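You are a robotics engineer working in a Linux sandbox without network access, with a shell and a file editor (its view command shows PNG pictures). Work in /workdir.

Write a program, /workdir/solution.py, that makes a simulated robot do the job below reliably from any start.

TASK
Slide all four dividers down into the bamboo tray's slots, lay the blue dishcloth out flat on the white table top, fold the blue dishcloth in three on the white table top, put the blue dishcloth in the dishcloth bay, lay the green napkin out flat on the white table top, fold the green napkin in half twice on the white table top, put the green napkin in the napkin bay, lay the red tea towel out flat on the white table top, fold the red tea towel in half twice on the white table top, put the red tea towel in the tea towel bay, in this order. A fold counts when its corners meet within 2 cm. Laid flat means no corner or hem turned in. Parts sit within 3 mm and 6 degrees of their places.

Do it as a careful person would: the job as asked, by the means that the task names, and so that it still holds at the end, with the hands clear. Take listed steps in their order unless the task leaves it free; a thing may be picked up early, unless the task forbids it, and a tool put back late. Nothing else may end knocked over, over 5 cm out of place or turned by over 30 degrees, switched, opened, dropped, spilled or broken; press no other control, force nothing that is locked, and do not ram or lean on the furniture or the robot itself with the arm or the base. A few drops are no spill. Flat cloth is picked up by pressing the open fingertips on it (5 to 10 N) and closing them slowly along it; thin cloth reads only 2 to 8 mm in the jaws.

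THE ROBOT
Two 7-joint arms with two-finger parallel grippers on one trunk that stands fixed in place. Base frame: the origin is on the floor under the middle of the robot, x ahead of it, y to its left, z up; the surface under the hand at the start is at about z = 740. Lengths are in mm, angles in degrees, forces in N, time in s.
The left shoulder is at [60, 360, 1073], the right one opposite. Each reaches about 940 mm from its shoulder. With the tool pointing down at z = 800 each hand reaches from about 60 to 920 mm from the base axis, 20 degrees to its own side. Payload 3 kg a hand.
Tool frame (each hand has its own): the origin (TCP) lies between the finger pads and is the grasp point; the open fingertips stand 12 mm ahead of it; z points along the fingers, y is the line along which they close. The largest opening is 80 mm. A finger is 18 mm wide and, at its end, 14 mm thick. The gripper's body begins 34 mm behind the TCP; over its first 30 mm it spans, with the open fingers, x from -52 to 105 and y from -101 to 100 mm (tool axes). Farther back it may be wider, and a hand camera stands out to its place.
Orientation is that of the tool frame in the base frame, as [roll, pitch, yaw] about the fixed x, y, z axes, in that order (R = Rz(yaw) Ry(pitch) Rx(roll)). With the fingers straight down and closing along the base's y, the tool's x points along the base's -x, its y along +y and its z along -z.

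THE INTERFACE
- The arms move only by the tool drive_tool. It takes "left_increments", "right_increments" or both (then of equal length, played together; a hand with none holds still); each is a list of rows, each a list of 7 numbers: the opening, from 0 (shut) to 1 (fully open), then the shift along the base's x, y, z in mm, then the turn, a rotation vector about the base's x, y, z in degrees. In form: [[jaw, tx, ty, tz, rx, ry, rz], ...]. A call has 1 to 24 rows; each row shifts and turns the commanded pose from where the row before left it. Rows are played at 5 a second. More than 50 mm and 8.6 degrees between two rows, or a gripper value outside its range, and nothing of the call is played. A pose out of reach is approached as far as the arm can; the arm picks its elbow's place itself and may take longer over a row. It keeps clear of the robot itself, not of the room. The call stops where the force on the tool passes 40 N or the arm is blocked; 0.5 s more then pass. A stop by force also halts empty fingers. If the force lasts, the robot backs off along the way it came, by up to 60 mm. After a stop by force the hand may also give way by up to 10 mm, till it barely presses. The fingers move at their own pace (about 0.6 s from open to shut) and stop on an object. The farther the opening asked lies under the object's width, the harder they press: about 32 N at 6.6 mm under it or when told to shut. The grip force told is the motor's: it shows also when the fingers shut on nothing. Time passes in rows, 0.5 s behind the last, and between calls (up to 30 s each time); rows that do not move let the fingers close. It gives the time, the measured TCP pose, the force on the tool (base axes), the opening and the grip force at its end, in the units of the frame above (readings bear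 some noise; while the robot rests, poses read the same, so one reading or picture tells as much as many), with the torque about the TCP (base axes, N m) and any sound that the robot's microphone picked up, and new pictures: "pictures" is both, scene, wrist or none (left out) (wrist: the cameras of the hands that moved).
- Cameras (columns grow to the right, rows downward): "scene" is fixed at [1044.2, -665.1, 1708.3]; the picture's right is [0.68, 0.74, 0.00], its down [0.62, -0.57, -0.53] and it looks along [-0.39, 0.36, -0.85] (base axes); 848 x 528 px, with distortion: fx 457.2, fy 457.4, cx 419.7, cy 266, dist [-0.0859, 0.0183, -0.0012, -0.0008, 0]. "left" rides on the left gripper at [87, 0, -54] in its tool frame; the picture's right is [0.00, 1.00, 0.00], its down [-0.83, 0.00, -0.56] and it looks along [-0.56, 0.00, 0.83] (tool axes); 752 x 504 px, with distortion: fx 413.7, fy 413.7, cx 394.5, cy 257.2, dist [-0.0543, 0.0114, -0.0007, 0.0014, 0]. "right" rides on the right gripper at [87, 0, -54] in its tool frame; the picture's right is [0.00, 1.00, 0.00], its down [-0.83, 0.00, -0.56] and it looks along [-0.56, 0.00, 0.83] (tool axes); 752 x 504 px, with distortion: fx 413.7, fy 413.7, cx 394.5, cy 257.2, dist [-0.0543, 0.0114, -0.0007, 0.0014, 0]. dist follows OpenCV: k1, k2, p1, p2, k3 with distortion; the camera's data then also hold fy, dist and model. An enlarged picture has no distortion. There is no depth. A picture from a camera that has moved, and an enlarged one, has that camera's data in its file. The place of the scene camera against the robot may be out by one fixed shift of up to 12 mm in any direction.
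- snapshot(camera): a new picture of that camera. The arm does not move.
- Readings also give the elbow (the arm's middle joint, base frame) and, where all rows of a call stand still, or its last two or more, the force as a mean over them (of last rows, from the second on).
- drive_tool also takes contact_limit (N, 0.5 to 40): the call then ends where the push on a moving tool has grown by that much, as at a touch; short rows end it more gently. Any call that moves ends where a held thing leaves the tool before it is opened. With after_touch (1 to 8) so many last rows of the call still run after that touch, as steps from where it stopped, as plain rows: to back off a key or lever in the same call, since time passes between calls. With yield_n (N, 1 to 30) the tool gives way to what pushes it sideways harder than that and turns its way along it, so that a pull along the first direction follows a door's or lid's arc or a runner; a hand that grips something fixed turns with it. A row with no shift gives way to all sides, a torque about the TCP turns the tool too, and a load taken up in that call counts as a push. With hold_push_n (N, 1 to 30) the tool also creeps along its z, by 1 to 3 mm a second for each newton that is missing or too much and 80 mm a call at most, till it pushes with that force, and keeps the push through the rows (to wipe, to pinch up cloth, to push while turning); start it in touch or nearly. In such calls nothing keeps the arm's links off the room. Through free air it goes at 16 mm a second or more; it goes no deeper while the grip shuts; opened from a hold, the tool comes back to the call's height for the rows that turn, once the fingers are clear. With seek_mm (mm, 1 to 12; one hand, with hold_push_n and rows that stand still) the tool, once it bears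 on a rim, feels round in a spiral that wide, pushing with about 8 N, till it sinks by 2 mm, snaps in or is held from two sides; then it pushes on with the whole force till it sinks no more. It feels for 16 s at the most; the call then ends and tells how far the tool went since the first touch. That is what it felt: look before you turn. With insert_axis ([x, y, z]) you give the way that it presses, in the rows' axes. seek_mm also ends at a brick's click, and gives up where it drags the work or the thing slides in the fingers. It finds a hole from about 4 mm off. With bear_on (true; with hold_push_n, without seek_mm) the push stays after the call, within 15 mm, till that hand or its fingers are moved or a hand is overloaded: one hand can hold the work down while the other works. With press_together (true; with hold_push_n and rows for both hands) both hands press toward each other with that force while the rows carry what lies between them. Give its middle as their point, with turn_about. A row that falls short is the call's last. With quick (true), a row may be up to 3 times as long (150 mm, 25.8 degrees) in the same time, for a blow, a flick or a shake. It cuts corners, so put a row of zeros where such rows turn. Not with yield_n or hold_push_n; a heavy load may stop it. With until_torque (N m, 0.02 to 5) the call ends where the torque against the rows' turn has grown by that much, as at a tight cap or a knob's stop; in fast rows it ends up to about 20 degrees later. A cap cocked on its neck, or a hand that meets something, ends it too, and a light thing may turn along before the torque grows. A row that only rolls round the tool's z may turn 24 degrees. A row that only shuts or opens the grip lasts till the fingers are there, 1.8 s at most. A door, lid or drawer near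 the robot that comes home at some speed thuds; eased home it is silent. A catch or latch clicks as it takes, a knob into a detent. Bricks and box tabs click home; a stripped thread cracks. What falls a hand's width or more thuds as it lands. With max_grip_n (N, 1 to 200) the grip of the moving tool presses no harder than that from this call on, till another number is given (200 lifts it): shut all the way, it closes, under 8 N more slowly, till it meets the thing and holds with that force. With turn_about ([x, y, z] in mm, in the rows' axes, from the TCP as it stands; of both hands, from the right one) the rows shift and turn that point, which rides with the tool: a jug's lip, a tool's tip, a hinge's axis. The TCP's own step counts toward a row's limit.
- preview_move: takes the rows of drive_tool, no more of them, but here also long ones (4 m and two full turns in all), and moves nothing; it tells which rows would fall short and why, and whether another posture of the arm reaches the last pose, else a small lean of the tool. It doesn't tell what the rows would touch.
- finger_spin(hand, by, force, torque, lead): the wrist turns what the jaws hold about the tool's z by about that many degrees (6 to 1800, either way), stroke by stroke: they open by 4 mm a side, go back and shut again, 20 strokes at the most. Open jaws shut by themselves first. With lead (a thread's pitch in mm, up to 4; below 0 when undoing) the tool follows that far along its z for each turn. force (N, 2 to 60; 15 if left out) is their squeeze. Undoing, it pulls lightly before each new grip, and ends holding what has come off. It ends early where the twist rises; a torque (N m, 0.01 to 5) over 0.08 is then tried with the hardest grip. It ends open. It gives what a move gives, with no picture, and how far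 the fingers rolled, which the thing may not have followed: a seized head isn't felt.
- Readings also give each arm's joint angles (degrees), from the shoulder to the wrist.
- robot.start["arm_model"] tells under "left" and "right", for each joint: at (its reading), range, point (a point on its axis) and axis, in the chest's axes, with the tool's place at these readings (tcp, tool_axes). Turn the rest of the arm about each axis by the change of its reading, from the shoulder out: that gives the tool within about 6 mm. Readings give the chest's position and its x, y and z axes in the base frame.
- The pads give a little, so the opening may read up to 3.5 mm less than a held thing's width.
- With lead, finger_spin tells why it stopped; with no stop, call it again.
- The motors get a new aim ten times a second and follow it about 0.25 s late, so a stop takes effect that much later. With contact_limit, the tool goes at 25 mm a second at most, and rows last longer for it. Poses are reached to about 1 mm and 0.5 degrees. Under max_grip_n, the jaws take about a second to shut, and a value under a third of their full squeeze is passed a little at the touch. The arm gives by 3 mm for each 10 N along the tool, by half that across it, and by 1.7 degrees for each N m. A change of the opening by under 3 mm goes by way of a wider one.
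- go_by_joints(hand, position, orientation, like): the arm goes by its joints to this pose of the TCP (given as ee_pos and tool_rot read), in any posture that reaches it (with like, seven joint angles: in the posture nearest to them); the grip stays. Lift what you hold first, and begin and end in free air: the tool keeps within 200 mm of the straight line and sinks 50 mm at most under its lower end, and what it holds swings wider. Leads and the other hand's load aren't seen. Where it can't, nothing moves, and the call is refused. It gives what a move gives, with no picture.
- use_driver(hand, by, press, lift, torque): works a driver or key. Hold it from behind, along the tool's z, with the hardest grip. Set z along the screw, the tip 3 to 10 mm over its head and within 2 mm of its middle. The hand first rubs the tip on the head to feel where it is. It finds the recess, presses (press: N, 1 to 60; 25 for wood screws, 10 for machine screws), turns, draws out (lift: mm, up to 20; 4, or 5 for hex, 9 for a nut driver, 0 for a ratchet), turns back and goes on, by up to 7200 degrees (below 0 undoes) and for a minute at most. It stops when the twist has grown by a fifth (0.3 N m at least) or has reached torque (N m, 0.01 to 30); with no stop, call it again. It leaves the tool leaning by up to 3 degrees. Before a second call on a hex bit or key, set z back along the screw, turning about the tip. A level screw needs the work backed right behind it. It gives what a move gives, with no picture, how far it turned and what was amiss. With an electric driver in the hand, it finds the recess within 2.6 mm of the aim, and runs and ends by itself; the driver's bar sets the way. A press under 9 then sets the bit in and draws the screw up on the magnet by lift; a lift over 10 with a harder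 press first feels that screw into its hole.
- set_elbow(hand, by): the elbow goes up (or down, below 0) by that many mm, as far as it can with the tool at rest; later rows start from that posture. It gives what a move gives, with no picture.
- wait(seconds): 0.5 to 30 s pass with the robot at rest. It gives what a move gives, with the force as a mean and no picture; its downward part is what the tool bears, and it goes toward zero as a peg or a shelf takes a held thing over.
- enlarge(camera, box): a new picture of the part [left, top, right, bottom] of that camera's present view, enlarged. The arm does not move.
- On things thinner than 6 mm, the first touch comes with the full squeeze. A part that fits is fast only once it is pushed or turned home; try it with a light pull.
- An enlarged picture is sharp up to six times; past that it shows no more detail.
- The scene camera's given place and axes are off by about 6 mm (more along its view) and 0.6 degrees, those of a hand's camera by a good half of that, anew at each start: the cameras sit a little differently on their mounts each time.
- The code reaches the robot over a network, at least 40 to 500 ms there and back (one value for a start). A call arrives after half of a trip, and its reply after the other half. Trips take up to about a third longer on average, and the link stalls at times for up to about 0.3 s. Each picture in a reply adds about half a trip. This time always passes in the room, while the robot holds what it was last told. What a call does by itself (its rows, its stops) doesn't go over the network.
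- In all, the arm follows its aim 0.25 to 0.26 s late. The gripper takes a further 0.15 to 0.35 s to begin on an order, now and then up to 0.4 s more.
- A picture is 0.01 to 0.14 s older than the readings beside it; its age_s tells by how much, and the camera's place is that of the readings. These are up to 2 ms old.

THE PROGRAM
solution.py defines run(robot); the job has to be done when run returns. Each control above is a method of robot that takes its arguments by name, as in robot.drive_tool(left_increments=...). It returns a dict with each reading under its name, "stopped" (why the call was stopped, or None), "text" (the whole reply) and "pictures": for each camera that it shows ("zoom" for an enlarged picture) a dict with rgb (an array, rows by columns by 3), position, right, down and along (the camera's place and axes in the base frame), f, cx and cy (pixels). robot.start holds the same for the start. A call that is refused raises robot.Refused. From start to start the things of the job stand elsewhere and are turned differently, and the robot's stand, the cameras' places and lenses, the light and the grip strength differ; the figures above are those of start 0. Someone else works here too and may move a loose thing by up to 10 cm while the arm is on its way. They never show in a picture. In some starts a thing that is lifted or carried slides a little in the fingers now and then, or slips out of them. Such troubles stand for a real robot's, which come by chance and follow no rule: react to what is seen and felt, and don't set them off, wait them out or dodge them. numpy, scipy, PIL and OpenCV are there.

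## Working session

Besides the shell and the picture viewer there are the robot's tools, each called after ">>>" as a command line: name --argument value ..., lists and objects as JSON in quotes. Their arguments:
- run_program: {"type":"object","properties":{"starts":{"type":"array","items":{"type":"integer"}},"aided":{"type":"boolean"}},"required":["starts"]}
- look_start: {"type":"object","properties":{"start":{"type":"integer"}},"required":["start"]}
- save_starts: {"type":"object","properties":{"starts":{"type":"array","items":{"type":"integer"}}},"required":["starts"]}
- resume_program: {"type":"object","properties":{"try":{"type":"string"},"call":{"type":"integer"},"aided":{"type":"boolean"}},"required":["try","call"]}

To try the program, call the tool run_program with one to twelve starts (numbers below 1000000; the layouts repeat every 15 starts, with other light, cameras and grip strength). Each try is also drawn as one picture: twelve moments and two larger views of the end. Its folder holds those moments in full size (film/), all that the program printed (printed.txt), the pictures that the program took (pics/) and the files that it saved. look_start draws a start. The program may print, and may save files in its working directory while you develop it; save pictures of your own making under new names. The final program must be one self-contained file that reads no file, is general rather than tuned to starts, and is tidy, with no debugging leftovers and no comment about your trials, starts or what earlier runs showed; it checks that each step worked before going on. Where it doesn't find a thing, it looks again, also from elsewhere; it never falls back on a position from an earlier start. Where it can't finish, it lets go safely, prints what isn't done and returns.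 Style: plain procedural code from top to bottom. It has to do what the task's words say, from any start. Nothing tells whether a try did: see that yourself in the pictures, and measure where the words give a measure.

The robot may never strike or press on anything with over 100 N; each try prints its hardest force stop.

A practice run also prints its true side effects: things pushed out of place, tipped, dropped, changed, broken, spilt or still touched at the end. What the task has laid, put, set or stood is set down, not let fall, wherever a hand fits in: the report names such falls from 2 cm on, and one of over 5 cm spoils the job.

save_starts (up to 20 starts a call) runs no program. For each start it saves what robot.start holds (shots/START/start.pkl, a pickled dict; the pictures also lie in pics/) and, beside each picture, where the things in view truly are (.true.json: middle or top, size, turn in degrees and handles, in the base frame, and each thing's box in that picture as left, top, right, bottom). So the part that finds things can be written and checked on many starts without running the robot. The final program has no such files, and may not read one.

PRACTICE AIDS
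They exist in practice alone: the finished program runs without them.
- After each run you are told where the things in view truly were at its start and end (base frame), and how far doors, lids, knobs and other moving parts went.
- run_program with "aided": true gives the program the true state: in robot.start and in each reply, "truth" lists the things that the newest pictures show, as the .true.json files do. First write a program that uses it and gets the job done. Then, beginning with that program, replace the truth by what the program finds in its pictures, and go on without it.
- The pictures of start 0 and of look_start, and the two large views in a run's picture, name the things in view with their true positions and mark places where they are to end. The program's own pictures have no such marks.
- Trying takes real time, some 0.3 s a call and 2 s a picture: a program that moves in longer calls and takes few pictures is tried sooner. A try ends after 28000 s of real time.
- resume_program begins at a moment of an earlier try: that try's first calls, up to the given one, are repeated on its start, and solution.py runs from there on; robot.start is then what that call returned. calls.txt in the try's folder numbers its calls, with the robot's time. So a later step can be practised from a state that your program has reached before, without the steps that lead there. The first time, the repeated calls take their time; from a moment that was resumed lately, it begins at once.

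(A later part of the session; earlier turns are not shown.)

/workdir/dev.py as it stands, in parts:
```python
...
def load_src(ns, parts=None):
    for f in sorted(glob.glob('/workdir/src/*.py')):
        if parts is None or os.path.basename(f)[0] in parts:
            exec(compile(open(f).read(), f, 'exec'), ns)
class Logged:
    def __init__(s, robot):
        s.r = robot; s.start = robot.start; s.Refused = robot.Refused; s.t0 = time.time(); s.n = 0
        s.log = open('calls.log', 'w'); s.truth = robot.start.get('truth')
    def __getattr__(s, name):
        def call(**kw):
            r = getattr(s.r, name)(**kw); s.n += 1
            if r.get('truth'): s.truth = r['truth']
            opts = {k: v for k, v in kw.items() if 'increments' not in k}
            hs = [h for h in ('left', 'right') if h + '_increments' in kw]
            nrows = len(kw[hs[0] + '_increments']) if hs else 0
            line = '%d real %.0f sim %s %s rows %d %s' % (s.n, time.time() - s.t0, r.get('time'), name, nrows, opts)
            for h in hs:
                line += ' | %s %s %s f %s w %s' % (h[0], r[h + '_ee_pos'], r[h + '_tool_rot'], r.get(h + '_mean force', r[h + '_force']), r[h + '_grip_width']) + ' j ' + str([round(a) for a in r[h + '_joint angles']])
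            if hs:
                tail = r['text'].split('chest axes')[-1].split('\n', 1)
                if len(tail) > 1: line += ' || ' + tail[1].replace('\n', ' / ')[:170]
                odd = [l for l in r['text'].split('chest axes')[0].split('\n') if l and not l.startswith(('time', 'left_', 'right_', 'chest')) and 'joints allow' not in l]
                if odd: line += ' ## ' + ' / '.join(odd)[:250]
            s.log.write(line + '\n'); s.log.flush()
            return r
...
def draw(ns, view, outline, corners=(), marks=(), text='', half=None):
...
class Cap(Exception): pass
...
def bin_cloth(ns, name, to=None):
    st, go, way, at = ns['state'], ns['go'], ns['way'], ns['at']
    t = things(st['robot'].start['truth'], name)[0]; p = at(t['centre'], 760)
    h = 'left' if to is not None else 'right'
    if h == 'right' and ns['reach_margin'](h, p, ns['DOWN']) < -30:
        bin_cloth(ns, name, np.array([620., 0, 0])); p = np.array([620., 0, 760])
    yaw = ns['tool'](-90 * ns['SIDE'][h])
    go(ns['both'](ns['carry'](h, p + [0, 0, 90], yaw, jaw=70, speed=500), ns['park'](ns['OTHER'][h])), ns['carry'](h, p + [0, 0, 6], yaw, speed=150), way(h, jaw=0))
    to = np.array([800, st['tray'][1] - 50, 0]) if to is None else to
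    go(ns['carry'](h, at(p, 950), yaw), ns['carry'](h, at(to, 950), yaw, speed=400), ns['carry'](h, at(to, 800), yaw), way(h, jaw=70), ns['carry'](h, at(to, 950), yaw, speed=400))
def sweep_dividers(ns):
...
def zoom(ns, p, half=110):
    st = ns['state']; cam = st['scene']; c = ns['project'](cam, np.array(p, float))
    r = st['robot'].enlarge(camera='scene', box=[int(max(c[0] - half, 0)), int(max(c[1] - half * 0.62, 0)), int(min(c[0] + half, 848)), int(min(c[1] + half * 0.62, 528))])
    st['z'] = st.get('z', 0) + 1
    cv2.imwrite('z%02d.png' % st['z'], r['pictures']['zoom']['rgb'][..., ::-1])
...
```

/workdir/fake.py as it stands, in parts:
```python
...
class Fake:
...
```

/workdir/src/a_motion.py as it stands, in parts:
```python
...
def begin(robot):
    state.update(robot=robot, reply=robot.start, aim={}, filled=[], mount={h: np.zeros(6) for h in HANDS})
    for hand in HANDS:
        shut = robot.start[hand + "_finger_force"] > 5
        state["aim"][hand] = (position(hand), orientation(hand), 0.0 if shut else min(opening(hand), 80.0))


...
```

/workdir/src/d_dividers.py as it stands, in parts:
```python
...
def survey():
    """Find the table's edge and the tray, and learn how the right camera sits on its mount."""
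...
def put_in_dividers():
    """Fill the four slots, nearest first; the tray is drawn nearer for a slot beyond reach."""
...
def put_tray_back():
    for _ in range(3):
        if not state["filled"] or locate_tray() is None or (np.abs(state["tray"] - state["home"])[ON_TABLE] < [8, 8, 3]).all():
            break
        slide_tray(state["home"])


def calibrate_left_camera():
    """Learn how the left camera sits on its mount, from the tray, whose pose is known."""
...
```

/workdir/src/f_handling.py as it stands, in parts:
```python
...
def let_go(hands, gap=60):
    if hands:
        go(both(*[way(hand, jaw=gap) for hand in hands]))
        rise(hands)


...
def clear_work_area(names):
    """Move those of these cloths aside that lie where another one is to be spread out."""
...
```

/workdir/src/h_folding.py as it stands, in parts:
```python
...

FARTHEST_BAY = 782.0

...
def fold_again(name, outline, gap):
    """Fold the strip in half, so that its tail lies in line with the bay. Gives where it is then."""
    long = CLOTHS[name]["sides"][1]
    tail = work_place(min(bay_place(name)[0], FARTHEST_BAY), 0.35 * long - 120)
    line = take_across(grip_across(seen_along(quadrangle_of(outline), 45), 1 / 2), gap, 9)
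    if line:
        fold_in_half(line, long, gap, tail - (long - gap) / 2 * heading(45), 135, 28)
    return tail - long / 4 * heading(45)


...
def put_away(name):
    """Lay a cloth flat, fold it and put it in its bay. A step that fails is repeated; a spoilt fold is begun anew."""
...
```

```bash
cd /workdir && cat >> dev.py <<'EOF'

def hooks(ns, to_file=True):
    """note, shot and watch for the development lines of src/."""
    import builtins
    st = ns['state']; f = open('notes.txt', 'w') if to_file else None
    np.set_printoptions(precision=1, suppress=True, linewidth=250, legacy='1.25'); cv2.setNumThreads(1)
    def tidy(a):
        if isinstance(a, (float, np.floating)): return round(float(a), 2)
        if isinstance(a, dict): return {k: tidy(v) for k, v in a.items()}
        if isinstance(a, (list, tuple)): return [tidy(v) for v in a]
        return a
    def note(*a):
        builtins.print('[%s %.0f]' % (getattr(st.get('robot'), 'n', ''), st['reply']['time']), *map(tidy, a), file=f, flush=True)
    plain = ns['view_of']
    def view_of(hand):
        st['view'] = plain(hand); return st['view']
    def shot(tag, outline, corners=(), marks=(), fold=False):
        if outline is None: return note('shot', tag, None)
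        st['n'] = st.get('n', 0) + 1; q = ns['quadrangle_of'](outline)
        note('shot', st['n'], tag, 'area', round(ns['area_of'](outline)), 'at', q.mean(0)[:2], ns['side_lengths'](q), np.array(ns['departure'](outline, q)))
        if 'view' in st:
            cv2.imwrite('%s%02d.png' % ('f' if fold else 'r', st['n']), draw(ns, st['view'], outline, corners, marks, '%s %s' % (st.get('k', ''), tag), 110 if fold and np.ptp(outline, axis=0).max() < 205 else None))
    def watch(tag, half):
        if tag not in st.get('watched', ()): return
        if 'scene' not in st: st['scene'] = st['robot'].snapshot(camera='scene')['pictures']['scene']
        hs = [h for h in ns['HANDS'] if ns['aim'](h)[2] < 5] or ns['HANDS']
        p = np.mean([ns['position'](h) for h in hs], 0); p[2] = (p[2] + 740) / 2
        zoom(ns, p, half); note('watch', tag, st['z'], [ns['opening'](h) for h in hs])
    ns.update(note=note, print=note, view_of=view_of, shot=shot, watch=watch)
EOF
python3 - <<'EOF'
s = open('/workdir/dev.py').read()
s = s.replace("            r = getattr(s.r, name)(**kw); s.n += 1\n", "            if s.now > s.cap: raise Cap()\n            r = getattr(s.r, name)(**kw); s.n += 1; s.now = r.get('time') or s.now\n")
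s = s.replace("s.t0 = time.time(); s.n = 0\n", "s.t0 = time.time(); s.n = 0; s.now = 0; s.cap = 1e9\n")
s = s.replace("to = np.array([800, st['tray'][1] - 50, 0]) if to is None else to", "to = np.array([560 + 170 * (name[0] == 'g'), st['tray'][1] - 255, 0]) if to is None else to")
s = s.replace("ns['carry'](h, at(to, 950), yaw, speed=400), ns['carry'](h, at(to, 800), yaw)", "ns['carry'](h, at(to, 990), yaw, speed=400), ns['carry'](h, at(to, 835), yaw)").replace("go(ns['carry'](h, at(p, 950), yaw), ", "go(ns['carry'](h, at(p, 990), yaw), ")
open('/workdir/dev.py', 'w').write(s)
EOF
cat > exp6.py <<'EOF'
import sys, time, os, traceback
sys.path.insert(0, '/workdir')
import dev
dev.load_src(globals()); dev.hooks(globals())
def run(robot):
    robot = dev.Logged(robot); begin(robot)
    k = state['k'] = int(os.getcwd().split('start')[-1])
    names = list(CLOTHS); n = k % 3; name = names[n]
    state['watched'] = ('taut', 'laid', 'lifted', 'down', 'towed')
    try:
        survey(); state['home'] = state['tray'].copy()
        robot.cap = 520
        try:
            note('DIVIDERS', put_in_dividers()); put_tray_back()
        except dev.Cap:
            robot.cap = 1e9; note('DIVIDERS capped'); let_go(HANDS)
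        robot.cap = 1e9
        calibrate_left_camera()
        for other in names[:n]: dev.bin_cloth(globals(), other)
        robot.cap = min(robot.now + 480, 900)
        note('CLOTH', name)
        clear_work_area(names[1:] if n < 2 else [])
        note('RESULT', put_away(name))
        put_tray_back()
    except dev.Cap:
        note('CAPPED')
    except Exception:
        note(traceback.format_exc())
EOF
cp exp6.py solution.py
cat > fake4.py <<'EOF'
"""Kinematic dry run of the cloth stage on scripted outlines: catches crashes, rows out of reach and hands too close."""
import sys, os, glob, fake, numpy as np, dev, cv2
from scipy.spatial.transform import Rotation
os.makedirs('/workdir/tmp/dry', exist_ok=True); os.chdir('/workdir/tmp/dry')
ns = {}; dev.load_src(ns); dev.hooks(ns, False); st = ns['state']; h_ = ns['heading']
name = list(ns['CLOTHS'])[int(sys.argv[1])]; ty = float(sys.argv[2]); portrait = len(sys.argv) > 3
f = fake.Fake('/workdir/runs/027_start90', 0, lambda s, h: 3.0); d = f.drive_tool
taut = []
def drive(**kw):
    if kw.get('contact_limit') == 2.5:
        want = taut.pop(0); now = f.r['left_ee_pos'][1] - f.r['right_ee_pos'][1]; e = (want + 8 - now) / 2
        kw['left_increments'] = [[0, 0, e / 4, 0, 0, 0, 0]] * 4; kw['right_increments'] = [[0, 0, -e / 4, 0, 0, 0, 0]] * 4
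    for h in ('left', 'right'):
        p = np.array(f.r[h + '_ee_pos']); R = Rotation.from_euler('xyz', f.r[h + '_tool_rot'], degrees=True); worst = (0,); lean = (0,); low = (999,)
        for row in kw.get(h + '_increments', []):
            p = p + row[1:4]; R = Rotation.from_rotvec(row[4:], degrees=True) * R; M = R.as_matrix()
            m = ns['reach_margin'](h, p, M); l = round(np.degrees(np.arccos(-M[2, 2])))
            if m < worst[0]: worst = (m, p.round(), l)
            if l > lean[0] and row[0] == 0: lean = (l, p.round())
            z = min((p + M @ c)[2] for c in [(x, y, -34) for x in (-32, 32) for y in (-100, 100)] + [(105, y, -34) for y in (-30, 30)])
            if z < low[0]: low = (round(z), p.round(), l)
        if worst[0] < -2: print('   OUT OF REACH', h, worst, sys._getframe(2).f_code.co_name)
        if lean[0] > 30: print('   lean', h, lean, sys._getframe(2).f_code.co_name)
        if low[0] < 755: print('   LOW BODY', h, low, sys._getframe(2).f_code.co_name)
    kw.pop('pictures', None); r = d(**kw); r['left_force'] = r['right_force'] = [0, 0, 7.]
    if kw.get('contact_limit') == 2.5: r['stopped'] = 'taut'
    return r
f.drive_tool = drive; f.wait = lambda **kw: f.r
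ns['begin'](f); st.update(edge=460, tray=np.array([752, ty, 740, 0, 0, 0.]), filled=[0, 1, 2, 3]); st['way round'] = 1; st['home'] = st['tray'].copy()
y0 = ns['work_place'](0)[1]
def poly(q):
    q = [np.array([*p[:2], 742.]) for p in q]; n = len(q)
    if np.cross(q[1] - q[0], q[2] - q[1])[2] < 0: q = q[::-1]
    o = np.vstack([np.linspace(q[i], q[(i + 1) % n], int(np.linalg.norm(q[i] - q[(i + 1) % n])), endpoint=False) for i in range(n)])
    return ns['ndimage'].gaussian_filter1d(o, 1.5, axis=0, mode='wrap'), np.zeros(len(o), bool)
def rect(c, a, la, lb):
    return poly([np.array([*c, 742.]) + sa * la / 2 * h_(a) + sb * lb / 2 * h_(a + 90) for sa, sb in ((-1, -1), (1, -1), (1, 1), (-1, 1))])
a, b = ns['CLOTHS'][name]['sides']; D = np.hypot(a, b); A, B = (b, a) if portrait else (a, b)
def holder(): return [h for h in ns['HANDS'] if ns['has_cloth'](h)][0]
def kite():
    h = holder(); p = ns['position'](h); t = -102 * ns['SIDE'][h]
    return poly([p, p + (D - 20) * h_(t), p + (a - 15) * h_(t + 35 * ns['SIDE'][h])])
def apex():
    h = holder(); p = ns['position'](h); t = -90 * ns['SIDE'][h]
    return poly([p, p + (D - 40) * h_(t), p + (b - 20) * h_(t - np.degrees(np.arctan2(a, b)) * ns['SIDE'][h])])
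taut += [D - 40, B - 35]
line = min(ns['bay_place'](name)[0], 782)
script = [lambda: rect((700, y0 + 300), 20, 120, 150), kite, apex, lambda: rect((455 + (A - 50) / 2, y0), 0, A - 50, B),
          lambda: rect(((533 if name[0] == 'b' else 478 if portrait else 490) + A / 2, y0), 1, A, B)]
if name[0] == 'b': script += [lambda: rect((575, y0), 0, 85, 250)] * 2 + [lambda: rect(ns['bay_place'](name)[:2], 0, 85, 250)]
else: script += [lambda: rect((665, y0 + 20), 45, b, a / 2)] + [lambda: rect((line - b / 4 * .707, y0 + 0.35 * b - 120 - b / 4 * .707), 45, b / 2, a / 2)] * 2 + [lambda: rect(ns['bay_place'](name)[:2], 90, b / 2, a / 2)]
it = iter(script); ns['outline_of'] = lambda *a: next(it)(); ns['view_of'] = lambda h: None; ns['locate_tray'] = lambda: 1
ns['holds'] = lambda *a: True
print(ns['put_away'](name), f.r['right_ee_pos'], st['tray'])
EOF
for a in "0 -555" "1 -455" "2 -455" "2 -555 p"; do echo "== $a"; python3 fake4.py $a 2>&1 | cut -c1-200; done
```

```text
== 0 -555
[ 0] shot 1 take (18, 60) 0.29 area 17995 at [700. 250.] [120. 150. 120. 150.] [0.6 0.8]
[ 0] pinch {'left': [60, 761.0, 3.0], 'right': [60, 763.0, 3.0]}
[ 0] stretched 149 325 [3.0, 3.0] taut
[ 0] shot 2 partner (34, 42) 0.99 area 22477 at [805.9 -35.2] [134.1 331.5 134.1 331.5] [ 67.  109.2]
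/workdir/fake4.py:17: RuntimeWarning: invalid value encountered in arccos
  m = ns['reach_margin'](h, p, M); l = round(np.degrees(np.arccos(-M[2, 2])))
Traceback (most recent call last):
  File "/workdir/fake4.py", line 54, in <module>
    print(ns['put_away'](name), f.r['right_ee_pos'], st['tray'])
          ~~~~~~~~~~~~~~^^^^^^
  File "/workdir/src/h_folding.py", line 171, in put_away
    outline = lay_out_flat(name, near)
  File "/workdir/src/g_flatten.py", line 233, in lay_out_flat
    pinch({hand: pose for hand, (_, pose) in chosen.items()}, dict.fromkeys(chosen, style[1]))
    ~~~~~^^^^^^^^^^^^^^^^^^^^^^^^^^^^^^^^^^^^^^^^^^^^^^^^^^^^^^^^^^^^^^^^^^^^^^^^^^^^^^^^^^^^^
  File "/workdir/src/f_handling.py", line 96, in pinch
    if press_on(poses, gaps, force):
       ~~~~~~~~^^^^^^^^^^^^^^^^^^^^
  File "/workdir/src/f_handling.py", line 78, in press_on
    go(both(*[carry(hand, over(spot, R, 80), R, jaw=gaps[hand], speed=450) for hand, (spot, R) in poses.items()],
    ~~^^^^^^^^^^^^^^^^^^^^^^^^^^^^^^^^^^^^^^^^^^^^^^^^^^^^^^^^^^^^^^^^^^^^^^^^^^^^^^^^^^^^^^^^^^^^^^^^^^^^^^^^^^^
  File "/workdir/src/a_motion.py", line 138, in go
    reply = take_reply(state["robot"].drive_tool(**arguments, **options, **({"quick": True} if quick else {})))
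                       ~~~~~~~~~~~~~~~~~~~~~~~~~^^^^^^^^^^^^^^^^^^^^^^^^^^^^^^^^^^^^^^^^^^^^^^^^^^^^^^^^^^^^^^
  File "/workdir/fake4.py", line 17, in drive
    m = ns['reach_margin'](h, p, M); l = round(np.degrees(np.arccos(-M[2, 2])))
                                         ~~~~~^^^^^^^^^^^^^^^^^^^^^^^^^^^^^^^^^
ValueError: cannot convert float NaN to integer
== 1 -455
[ 0] shot 1 take (18, 60) 0.29 area 17995 at [700. 350.] [120. 150. 120. 150.] [0.6 0.8]
/workdir/fake4.py:17: RuntimeWarning: invalid value encountered in arccos
  m = ns['reach_margin'](h, p, M); l = round(np.degrees(np.arccos(-M[2, 2])))
Traceback (most recent call last):
  File "/workdir/fake4.py", line 54, in <module>
    print(ns['put_away'](name), f.r['right_ee_pos'], st['tray'])
          ~~~~~~~~~~~~~~^^^^^^
  File "/workdir/src/h_folding.py", line 171, in put_away
    outline = lay_out_flat(name, near)
  File "/workdir/src/g_flatten.py", line 233, in lay_out_flat
    pinch({hand: pose for hand, (_, pose) in chosen.items()}, dict.fromkeys(chosen, style[1]))
    ~~~~~^^^^^^^^^^^^^^^^^^^^^^^^^^^^^^^^^^^^^^^^^^^^^^^^^^^^^^^^^^^^^^^^^^^^^^^^^^^^^^^^^^^^^
  File "/workdir/src/f_handling.py", line 96, in pinch
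    if press_on(poses, gaps, force):
       ~~~~~~~~^^^^^^^^^^^^^^^^^^^^
  File "/workdir/src/f_handling.py", line 83, in press_on
    go(above(28, speed=140), above(6, speed=60))
    ~~^^^^^^^^^^^^^^^^^^^^^^^^^^^^^^^^^^^^^^^^^^
  File "/workdir/src/a_motion.py", line 138, in go
    reply = take_reply(state["robot"].drive_tool(**arguments, **options, **({"quick": True} if quick else {})))
                       ~~~~~~~~~~~~~~~~~~~~~~~~~^^^^^^^^^^^^^^^^^^^^^^^^^^^^^^^^^^^^^^^^^^^^^^^^^^^^^^^^^^^^^^
  File "/workdir/fake4.py", line 17, in drive
    m = ns['reach_margin'](h, p, M); l = round(np.degrees(np.arccos(-M[2, 2])))
                                         ~~~~~^^^^^^^^^^^^^^^^^^^^^^^^^^^^^^^^^
ValueError: cannot convert float NaN to integer
== 2 -455
[ 0] shot 1 take (18, 60) 0.19 area 17995 at [700. 350.] [120. 150. 120. 150.] [0.6 0.8]
/workdir/fake4.py:17: RuntimeWarning: invalid value encountered in arccos
  m = ns['reach_margin'](h, p, M); l = round(np.degrees(np.arccos(-M[2, 2])))
Traceback (most recent call last):
  File "/workdir/fake4.py", line 54, in <module>
    print(ns['put_away'](name), f.r['right_ee_pos'], st['tray'])
          ~~~~~~~~~~~~~~^^^^^^
  File "/workdir/src/h_folding.py", line 171, in put_away
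    outline = lay_out_flat(name, near)
  File "/workdir/src/g_flatten.py", line 233, in lay_out_flat
    pinch({hand: pose for hand, (_, pose) in chosen.items()}, dict.fromkeys(chosen, style[1]))
    ~~~~~^^^^^^^^^^^^^^^^^^^^^^^^^^^^^^^^^^^^^^^^^^^^^^^^^^^^^^^^^^^^^^^^^^^^^^^^^^^^^^^^^^^^^
  File "/workdir/src/f_handling.py", line 96, in pinch
    if press_on(poses, gaps, force):
       ~~~~~~~~^^^^^^^^^^^^^^^^^^^^
  File "/workdir/src/f_handling.py", line 78, in press_on
    go(both(*[carry(hand, over(spot, R, 80), R, jaw=gaps[hand], speed=450) for hand, (spot, R) in poses.items()],
    ~~^^^^^^^^^^^^^^^^^^^^^^^^^^^^^^^^^^^^^^^^^^^^^^^^^^^^^^^^^^^^^^^^^^^^^^^^^^^^^^^^^^^^^^^^^^^^^^^^^^^^^^^^^^^
  File "/workdir/src/a_motion.py", line 138, in go
    reply = take_reply(state["robot"].drive_tool(**arguments, **options, **({"quick": True} if quick else {})))
                       ~~~~~~~~~~~~~~~~~~~~~~~~~^^^^^^^^^^^^^^^^^^^^^^^^^^^^^^^^^^^^^^^^^^^^^^^^^^^^^^^^^^^^^^
  File "/workdir/fake4.py", line 17, in drive
    m = ns['reach_margin'](h, p, M); l = round(np.degrees(np.arccos(-M[2, 2])))
                                         ~~~~~^^^^^^^^^^^^^^^^^^^^^^^^^^^^^^^^^
ValueError: cannot convert float NaN to integer
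== 2 -555 p
[ 0] shot 1 take (18, 60) 0.19 area 17995 at [700. 250.] [120. 150. 120. 150.] [0.6 0.8]
[ 0] pinch {'left': [60, 761.0, 3.0], 'right': [60, 763.0, 3.0]}
[ 0] stretched 149 423 [3.0, 3.0] taut
[ 0] shot 2 partner (18, 60) 0.99 area 30367 at [798.5 -35.7] [139.9 430.1 139.9 430.1] [ 69.6 119. ]
/workdir/fake4.py:17: RuntimeWarning: invalid value encountered in arccos
  m = ns['reach_margin'](h, p, M); l = round(np.degrees(np.arccos(-M[2, 2])))
Traceback (most recent call last):
  File "/workdir/fake4.py", line 54, in <module>
    print(ns['put_away'](name), f.r['right_ee_pos'], st['tray'])
          ~~~~~~~~~~~~~~^^^^^^
  File "/workdir/src/h_folding.py", line 171, in put_away
    outline = lay_out_flat(name, near)
  File "/workdir/src/g_flatten.py", line 233, in lay_out_flat
    pinch({hand: pose for hand, (_, pose) in chosen.items()}, dict.fromkeys(chosen, style[1]))
    ~~~~~^^^^^^^^^^^^^^^^^^^^^^^^^^^^^^^^^^^^^^^^^^^^^^^^^^^^^^^^^^^^^^^^^^^^^^^^^^^^^^^^^^^^^
  File "/workdir/src/f_handling.py", line 96, in pinch
    if press_on(poses, gaps, force):
       ~~~~~~~~^^^^^^^^^^^^^^^^^^^^
  File "/workdir/src/f_handling.py", line 78, in press_on
    go(both(*[carry(hand, over(spot, R, 80), R, jaw=gaps[hand], speed=450) for hand, (spot, R) in poses.items()],
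    ~~^^^^^^^^^^^^^^^^^^^^^^^^^^^^^^^^^^^^^^^^^^^^^^^^^^^^^^^^^^^^^^^^^^^^^^^^^^^^^^^^^^^^^^^^^^^^^^^^^^^^^^^^^^^
  File "/workdir/src/a_motion.py", line 138, in go
    reply = take_reply(state["robot"].drive_tool(**arguments, **options, **({"quick": True} if quick else {})))
                       ~~~~~~~~~~~~~~~~~~~~~~~~~^^^^^^^^^^^^^^^^^^^^^^^^^^^^^^^^^^^^^^^^^^^^^^^^^^^^^^^^^^^^^^
  File "/workdir/fake4.py", line 17, in drive
    m = ns['reach_margin'](h, p, M); l = round(np.degrees(np.arccos(-M[2, 2])))
                                         ~~~~~^^^^^^^^^^^^^^^^^^^^^^^^^^^^^^^^^
ValueError: cannot convert float NaN to integer
```

```bash
cd /workdir && sed -i 's/np.arccos(-M\[2, 2\])/np.arccos(np.clip(-M[2, 2], -1, 1))/; s/20, 120, 150)/20, 110, 130)/' fake4.py && for a in "0 -555" "1 -455" "2 -455" "2 -555 p" "2 -455 p"; do echo "== $a"; python3 fake4.py $a 2>&1 | cut -c1-170 | grep -v pinch | tail -22; done
```

```text
== 0 -555
[ 0] shot 1 take (18, 60) 0.23 area 14295 at [700. 250.] [110. 130. 110. 130.] [0.6 0.8]
[ 0] shot 2 partner (18, 60) 0.99 area 22477 at [740.9 -59.5] [134.1 331.5 134.1 331.5] [ 66.4 109.2]
[ 0] stretched 224 314 [3.0, 3.0] taut
[ 0] shot 3 partner (34, 42) 1.00 area 25495 at [713.7 -50.4] [165.7 313.6 174.7  78.3] [37.8  1.1]
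[ 0] stretched 206 215 [3.0, 3.0] taut
[ 0] shot 4 draw 0.80 area 49996 at [555. -50.] [200. 250. 200. 250.] [0.6 0.8]
[ 0] drawn {'left': array([128.3,   2. ,   0. ]), 'right': array([128.3,  -2. ,   0. ])} None
[ 0] shot 5 crumpled > flat area 62496 at [658. -50.] [250. 250. 250. 250.] [0.6 0.8]
[ 0] shot 6 flat > folded area 21246 at [575. -50.] [ 85. 250.  85. 250.] [0.6 0.8]
[ 0] shot 7 folded > in its bay area 21246 at [ 575. -555.] [ 85. 250.  85. 250.] [0.6 0.8]
in its bay [533.6, -555.0, 1046.4] [ 752. -555.  740.    0.    0.    0.]
== 1 -455
[ 0] shot 1 take (18, 60) 0.23 area 14295 at [700. 350.] [110. 130. 110. 130.] [0.6 0.8]
[ 0] shot 2 partner (18, 60) 0.99 area 22477 at [740.9  40.5] [134.1 331.5 134.1 331.5] [ 66.4 109.2]
[ 0] stretched 227 314 [3.0, 3.0] taut
[ 0] shot 3 partner (34, 42) 1.00 area 25495 at [713.7  49.6] [165.7 313.6 174.7  78.3] [37.8  1.1]
[ 0] stretched 206 215 [3.0, 3.0] taut
[ 0] shot 4 draw 0.80 area 49996 at [555.  50.] [200. 250. 200. 250.] [0.6 0.8]
[ 0] drawn {'left': array([85.,  2.,  0.]), 'right': array([85., -2.,  0.])} None
[ 0] shot 5 crumpled > flat area 62496 at [615.  50.] [250. 250. 250. 250.] [0.6 0.8]
[ 0] shot 6 flat > folded once area 31245 at [665.  70.] [125. 250. 125. 250.] [0.6 0.8]
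   lean left (33, array([739.,  97., 868.])) fold_in_half
   lean left (33, array([731.,  88., 855.])) fold_in_half
[ 0] shot 7 folded once > folded area 15620 at [680.8 -26.7] [125. 125. 125. 125.] [0.6 0.8]
[ 0] crease [656.4 -51.1 761. ] 3.0 None
[ 0] shot 8 folded > in its bay area 15621 at [ 725. -455.] [125. 125. 125. 125.] [0.6 0.8]
in its bay [683.6, -455.0, 1046.4] [ 752. -455.  740.    0.    0.    0.]
== 2 -455
[ 0] shot 1 take (18, 60) 0.15 area 14295 at [700. 350.] [110. 130. 110. 130.] [0.6 0.8]
[ 0] shot 2 partner (18, 60) 0.99 area 30367 at [733.5  90.3] [139.9 430.1 139.9 430.1] [ 69.9 119. ]
[ 0] stretched 406 412 [3.0, 3.0] taut
[ 0] shot 3 partner (18, 60) 0.99 area 41473 at [674.8  49.9] [200.4 410.3 200.4 410.3] [ 99.5 163.4]
[ 0] stretched 336 335 [3.0, 3.0] taut
[ 0] shot 4 draw 0.81 area 77696 at [560.  50.] [210. 370. 210. 370.] [0.6 0.8]
[ 0] drawn {'left': array([85.,  2.,  0.]), 'right': array([85., -2.,  0.])} None
[ 0] shot 5 crumpled > flat area 96195 at [620.  50.] [260. 370. 260. 370.] [0.6 0.8]
[ 0] shot 6 flat > folded once area 48095 at [665.  70.] [130. 370. 130. 370.] [0.6 0.8]
   lean left (33, array([795., 140., 928.])) fold_in_half
   OUT OF REACH right (-2.7887393541508345, array([867.,  78., 939.]), 61) fold_in_half
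   lean right (69, array([862.,  74., 927.])) fold_in_half
   lean left (33, array([790., 136., 921.])) fold_in_half
   lean right (64, array([858.,  69., 921.])) fold_in_half
[ 0] shot 7 folded once > folded area 24046 at [716.6  -5.9] [130. 185. 130. 185.] [0.6 0.8]
[ 0] crease [671.  -51.5 761. ] 3.0 None
[ 0] shot 8 folded > in its bay area 24046 at [ 782. -455.] [130. 185. 130. 185.] [0.6 0.8]
in its bay [740.5, -455.0, 1046.4] [ 632. -455.  740.    0.    0.    0.]
== 2 -555 p
[ 0] shot 1 take (18, 60) 0.15 area 14295 at [700. 250.] [110. 130. 110. 130.] [0.6 0.8]
   lean left (36, array([ 609., -259., 1231.])) hang_and_draw
   lean left (36, array([ 609., -259., 1231.])) hang_and_draw
   lean left (33, array([ 616., -227., 1197.])) hang_and_draw
[ 0] shot 2 partner (18, 60) 0.99 area 30367 at [733.5  -9.7] [139.9 430.1 139.9 430.1] [ 69.9 119. ]
[ 0] stretched 238 412 [3.0, 3.0] taut
[ 0] shot 3 partner (18, 60) 0.99 area 41473 at [674.8 -50.1] [200.4 410.3 200.4 410.3] [ 99.5 163.4]
[ 0] stretched 336 225 [3.0, 3.0] taut
   lean left (40, array([ 880.,   63., 1120.])) lay_by_hem
[ 0] shot 4 draw 0.86 area 83196 at [615. -50.] [320. 260. 320. 260.] [0.6 0.8]
[ 0] drawn {'left': array([73.,  2.,  0.]), 'right': array([73., -2.,  0.])} None
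[ 0] shot 5 crumpled > flat area 96196 at [663. -50.] [370. 260. 370. 260.] [0.6 0.8]
   lean left (34, array([865.,  15., 889.])) fold_in_half
[ 0] shot 6 flat > folded once area 48095 at [665. -30.] [130. 370. 130. 370.] [0.6 0.8]
   lean left (33, array([795.,  40., 928.])) fold_in_half
   lean right (39, array([862., -26., 927.])) fold_in_half
   lean left (33, array([786.,  32., 915.])) fold_in_half
   lean right (35, array([853., -35., 914.])) fold_in_half
[ 0] shot 7 folded once > folded area 24046 at [ 716.6 -105.9] [130. 185. 130. 185.] [0.6 0.8]
[ 0] crease [ 671.  -151.5  761. ] 3.0 None
[ 0] shot 8 folded > in its bay area 24046 at [ 782. -555.] [130. 185. 130. 185.] [0.6 0.8]
in its bay [740.5, -555.0, 1046.4] [ 632. -555.  740.    0.    0.    0.]
== 2 -455 p
[ 0] shot 1 take (18, 60) 0.15 area 14295 at [700. 350.] [110. 130. 110. 130.] [0.6 0.8]
[ 0] shot 2 partner (18, 60) 0.99 area 30367 at [733.5  90.3] [139.9 430.1 139.9 430.1] [ 69.9 119. ]
[ 0] stretched 406 412 [3.0, 3.0] taut
[ 0] shot 3 partner (18, 60) 0.99 area 41473 at [674.8  49.9] [200.4 410.3 200.4 410.3] [ 99.5 163.4]
[ 0] stretched 336 225 [3.0, 3.0] taut
   lean right (40, array([ 880.,  -63., 1120.])) lay_by_hem
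[ 0] shot 4 draw 0.86 area 83196 at [615.  50.] [320. 260. 320. 260.] [0.6 0.8]
[ 0] drawn {'left': array([73.,  2.,  0.]), 'right': array([73., -2.,  0.])} None
[ 0] shot 5 crumpled > flat area 96196 at [663.  50.] [370. 260. 370. 260.] [0.6 0.8]
[ 0] shot 6 flat > folded once area 48095 at [665.  70.] [130. 370. 130. 370.] [0.6 0.8]
   lean left (33, array([795., 140., 928.])) fold_in_half
   OUT OF REACH right (-2.7887393541508345, array([867.,  78., 939.]), 61) fold_in_half
   lean right (69, array([862.,  74., 927.])) fold_in_half
   lean left (33, array([790., 136., 921.])) fold_in_half
   lean right (64, array([858.,  69., 921.])) fold_in_half
[ 0] shot 7 folded once > folded area 24046 at [716.6  -5.9] [130. 185. 130. 185.] [0.6 0.8]
[ 0] crease [671.  -51.5 761. ] 3.0 None
[ 0] shot 8 folded > in its bay area 24046 at [ 782. -455.] [130. 185. 130. 185.] [0.6 0.8]
in its bay [740.5, -455.0, 1046.4] [ 632. -455.  740.    0.    0.    0.]
```

```bash
cd /workdir && sed -i 's/^FARTHEST_BAY = 782.0/FARTHEST_BAY = 735.0/; s/0.35 \* long - 120/0.35 * long - 138/' src/h_folding.py && sed -i 's/\[0\], 782)/[0], 735)/; s/0.35 \* b - 120/0.35 * b - 138/' fake4.py && python3 fake4.py 2 -455 | grep -v "pinch\|shot" | cut -c1-150; cat > tmp/dry_div.py <<'EOF'
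import sys, os; sys.path.insert(0, '/workdir'); os.chdir('/workdir/tmp/dry')
import dev, fake, glob
ns = {}; dev.load_src(ns); dev.hooks(ns, False)
folder = sys.argv[1]
f = fake.Fake('/workdir/runs/' + folder, int(folder.split('start')[-1])); ns['begin'](f)
print(ns['survey']()); ns['state']['home'] = ns['state']['tray'].copy()
print(ns['put_in_dividers']()); ns['put_tray_back']()
EOF
ls runs | sed -n 40,75p | tr '\n' ' '; timeout 400 python3 tmp/dry_div.py $(ls runs | grep '^01[0-2]_' | tail -1) 2>&1 | tail -15 | cut -c1-200
```

```text
[ 0] stretched 406 412 [3.0, 3.0] taut
[ 0] stretched 336 335 [3.0, 3.0] taut
[ 0] drawn {'left': array([85.,  2.,  0.]), 'right': array([85., -2.,  0.])} None
   lean left (33, array([748., 122., 928.])) fold_in_half
   lean right (35, array([815.,  56., 927.])) fold_in_half
   lean left (33, array([739., 114., 915.])) fold_in_half
   lean right (32, array([806.,  47., 914.])) fold_in_half
[ 0] crease [624.  -69.5 761. ] 3.0 None
in its bay [693.6, -455.0, 1046.4] [ 585. -455.  740.    0.    0.    0.]
009_start35 009_start36 009_start37 009_start38 009_start39 009_start41 009_start42 009_start43 009_start44 010_start45 010_start46 010_start47 010_start48 010_start49 010_start50 010_start51 010_start52 010_start53 010_start54 010_start55 010_start56 011_start57 011_start58 011_start59 011_start60 011_start61 011_start62 011_start63 011_start64 011_start65 011_start66 011_start67 011_start68 012_start0 012_start1 012_start14 [ 0] calibrated [ 748.2 -561.5  740.     0.1    0.     0. ] 240 [ 0.   0.2 -8.3  0.5 -0.5 -0.1] [0.15, 0.02] 454.0
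True
[ 0] loose [[547.1, -238.2, 79.8], [639.3, -230.9, 89.0], [702.6, -237.3, 103.3]]
False
```

```bash
cd /workdir && for f in 011_start68 011_start60; do timeout 250 python3 tmp/dry_div.py $f 2>&1 | tail -12 | cut -c1-160 & done; wait
```

```text
[ 0] gripped 12 [-0.   0.1 -0. ]
[ 0] loose [[551.4, -221.0, 97.1], [530.7, -228.6, 97.0]]
[ 0] tray [ 751.3 -555.1   -0.2] 127
[ 0] strays []
[ 0] strays [[469.7, -666.5, 763.5, 90.0, 0.2, 34.1], [464.8, -637.3, 781.1, 89.8, -0.1, 129.4], [479.3, -635.3, 796.3, 89.1, -1.1, 0.0]]
[ 0] closer [[469.4, -666.6, 763.6, 90.0, 0.2, 34.2]]
[ 0] rescue False 11.0 0 54.95 [ 469.4 -666.6  777.9]
[ 0] spot [ 655.  -135.1  760.    81.     0.     0. ]
[ 0] gripped 12 [-0.  0. -0.]
[ 0] loose [[551.4, -221.0, 97.1], [530.7, -228.6, 97.0]]
[ 0] tray [ 751.3 -555.1   -0.2] 127
[ 0] strays []
[ 0] gripped 12 [ 0.1 -0.  -0. ]
[ 0] loose []
[ 0] tray [ 750.9 -554.5    0.2] 128
[ 0] strays []
[ 0] strays [[464.6, -646.3, 769.3, 91.1, 1.2, 160.6], [473.7, -600.2, 788.7, 97.6, 10.5, 1.2]]
[ 0] closer [[460.7, -662.3, 763.6, 90.0, -0.3, 13.1]]
[ 0] rescue False 11.0 0 42.97 [ 460.7 -662.3  778.9]
[ 0] spot [ 650.  -139.5  760.    78.     0.     0. ]
[ 0] gripped 12 [-0.   0.  -0.1]
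[ 0] loose []
[ 0] tray [ 750.9 -554.5    0.2] 128
[ 0] strays []
```

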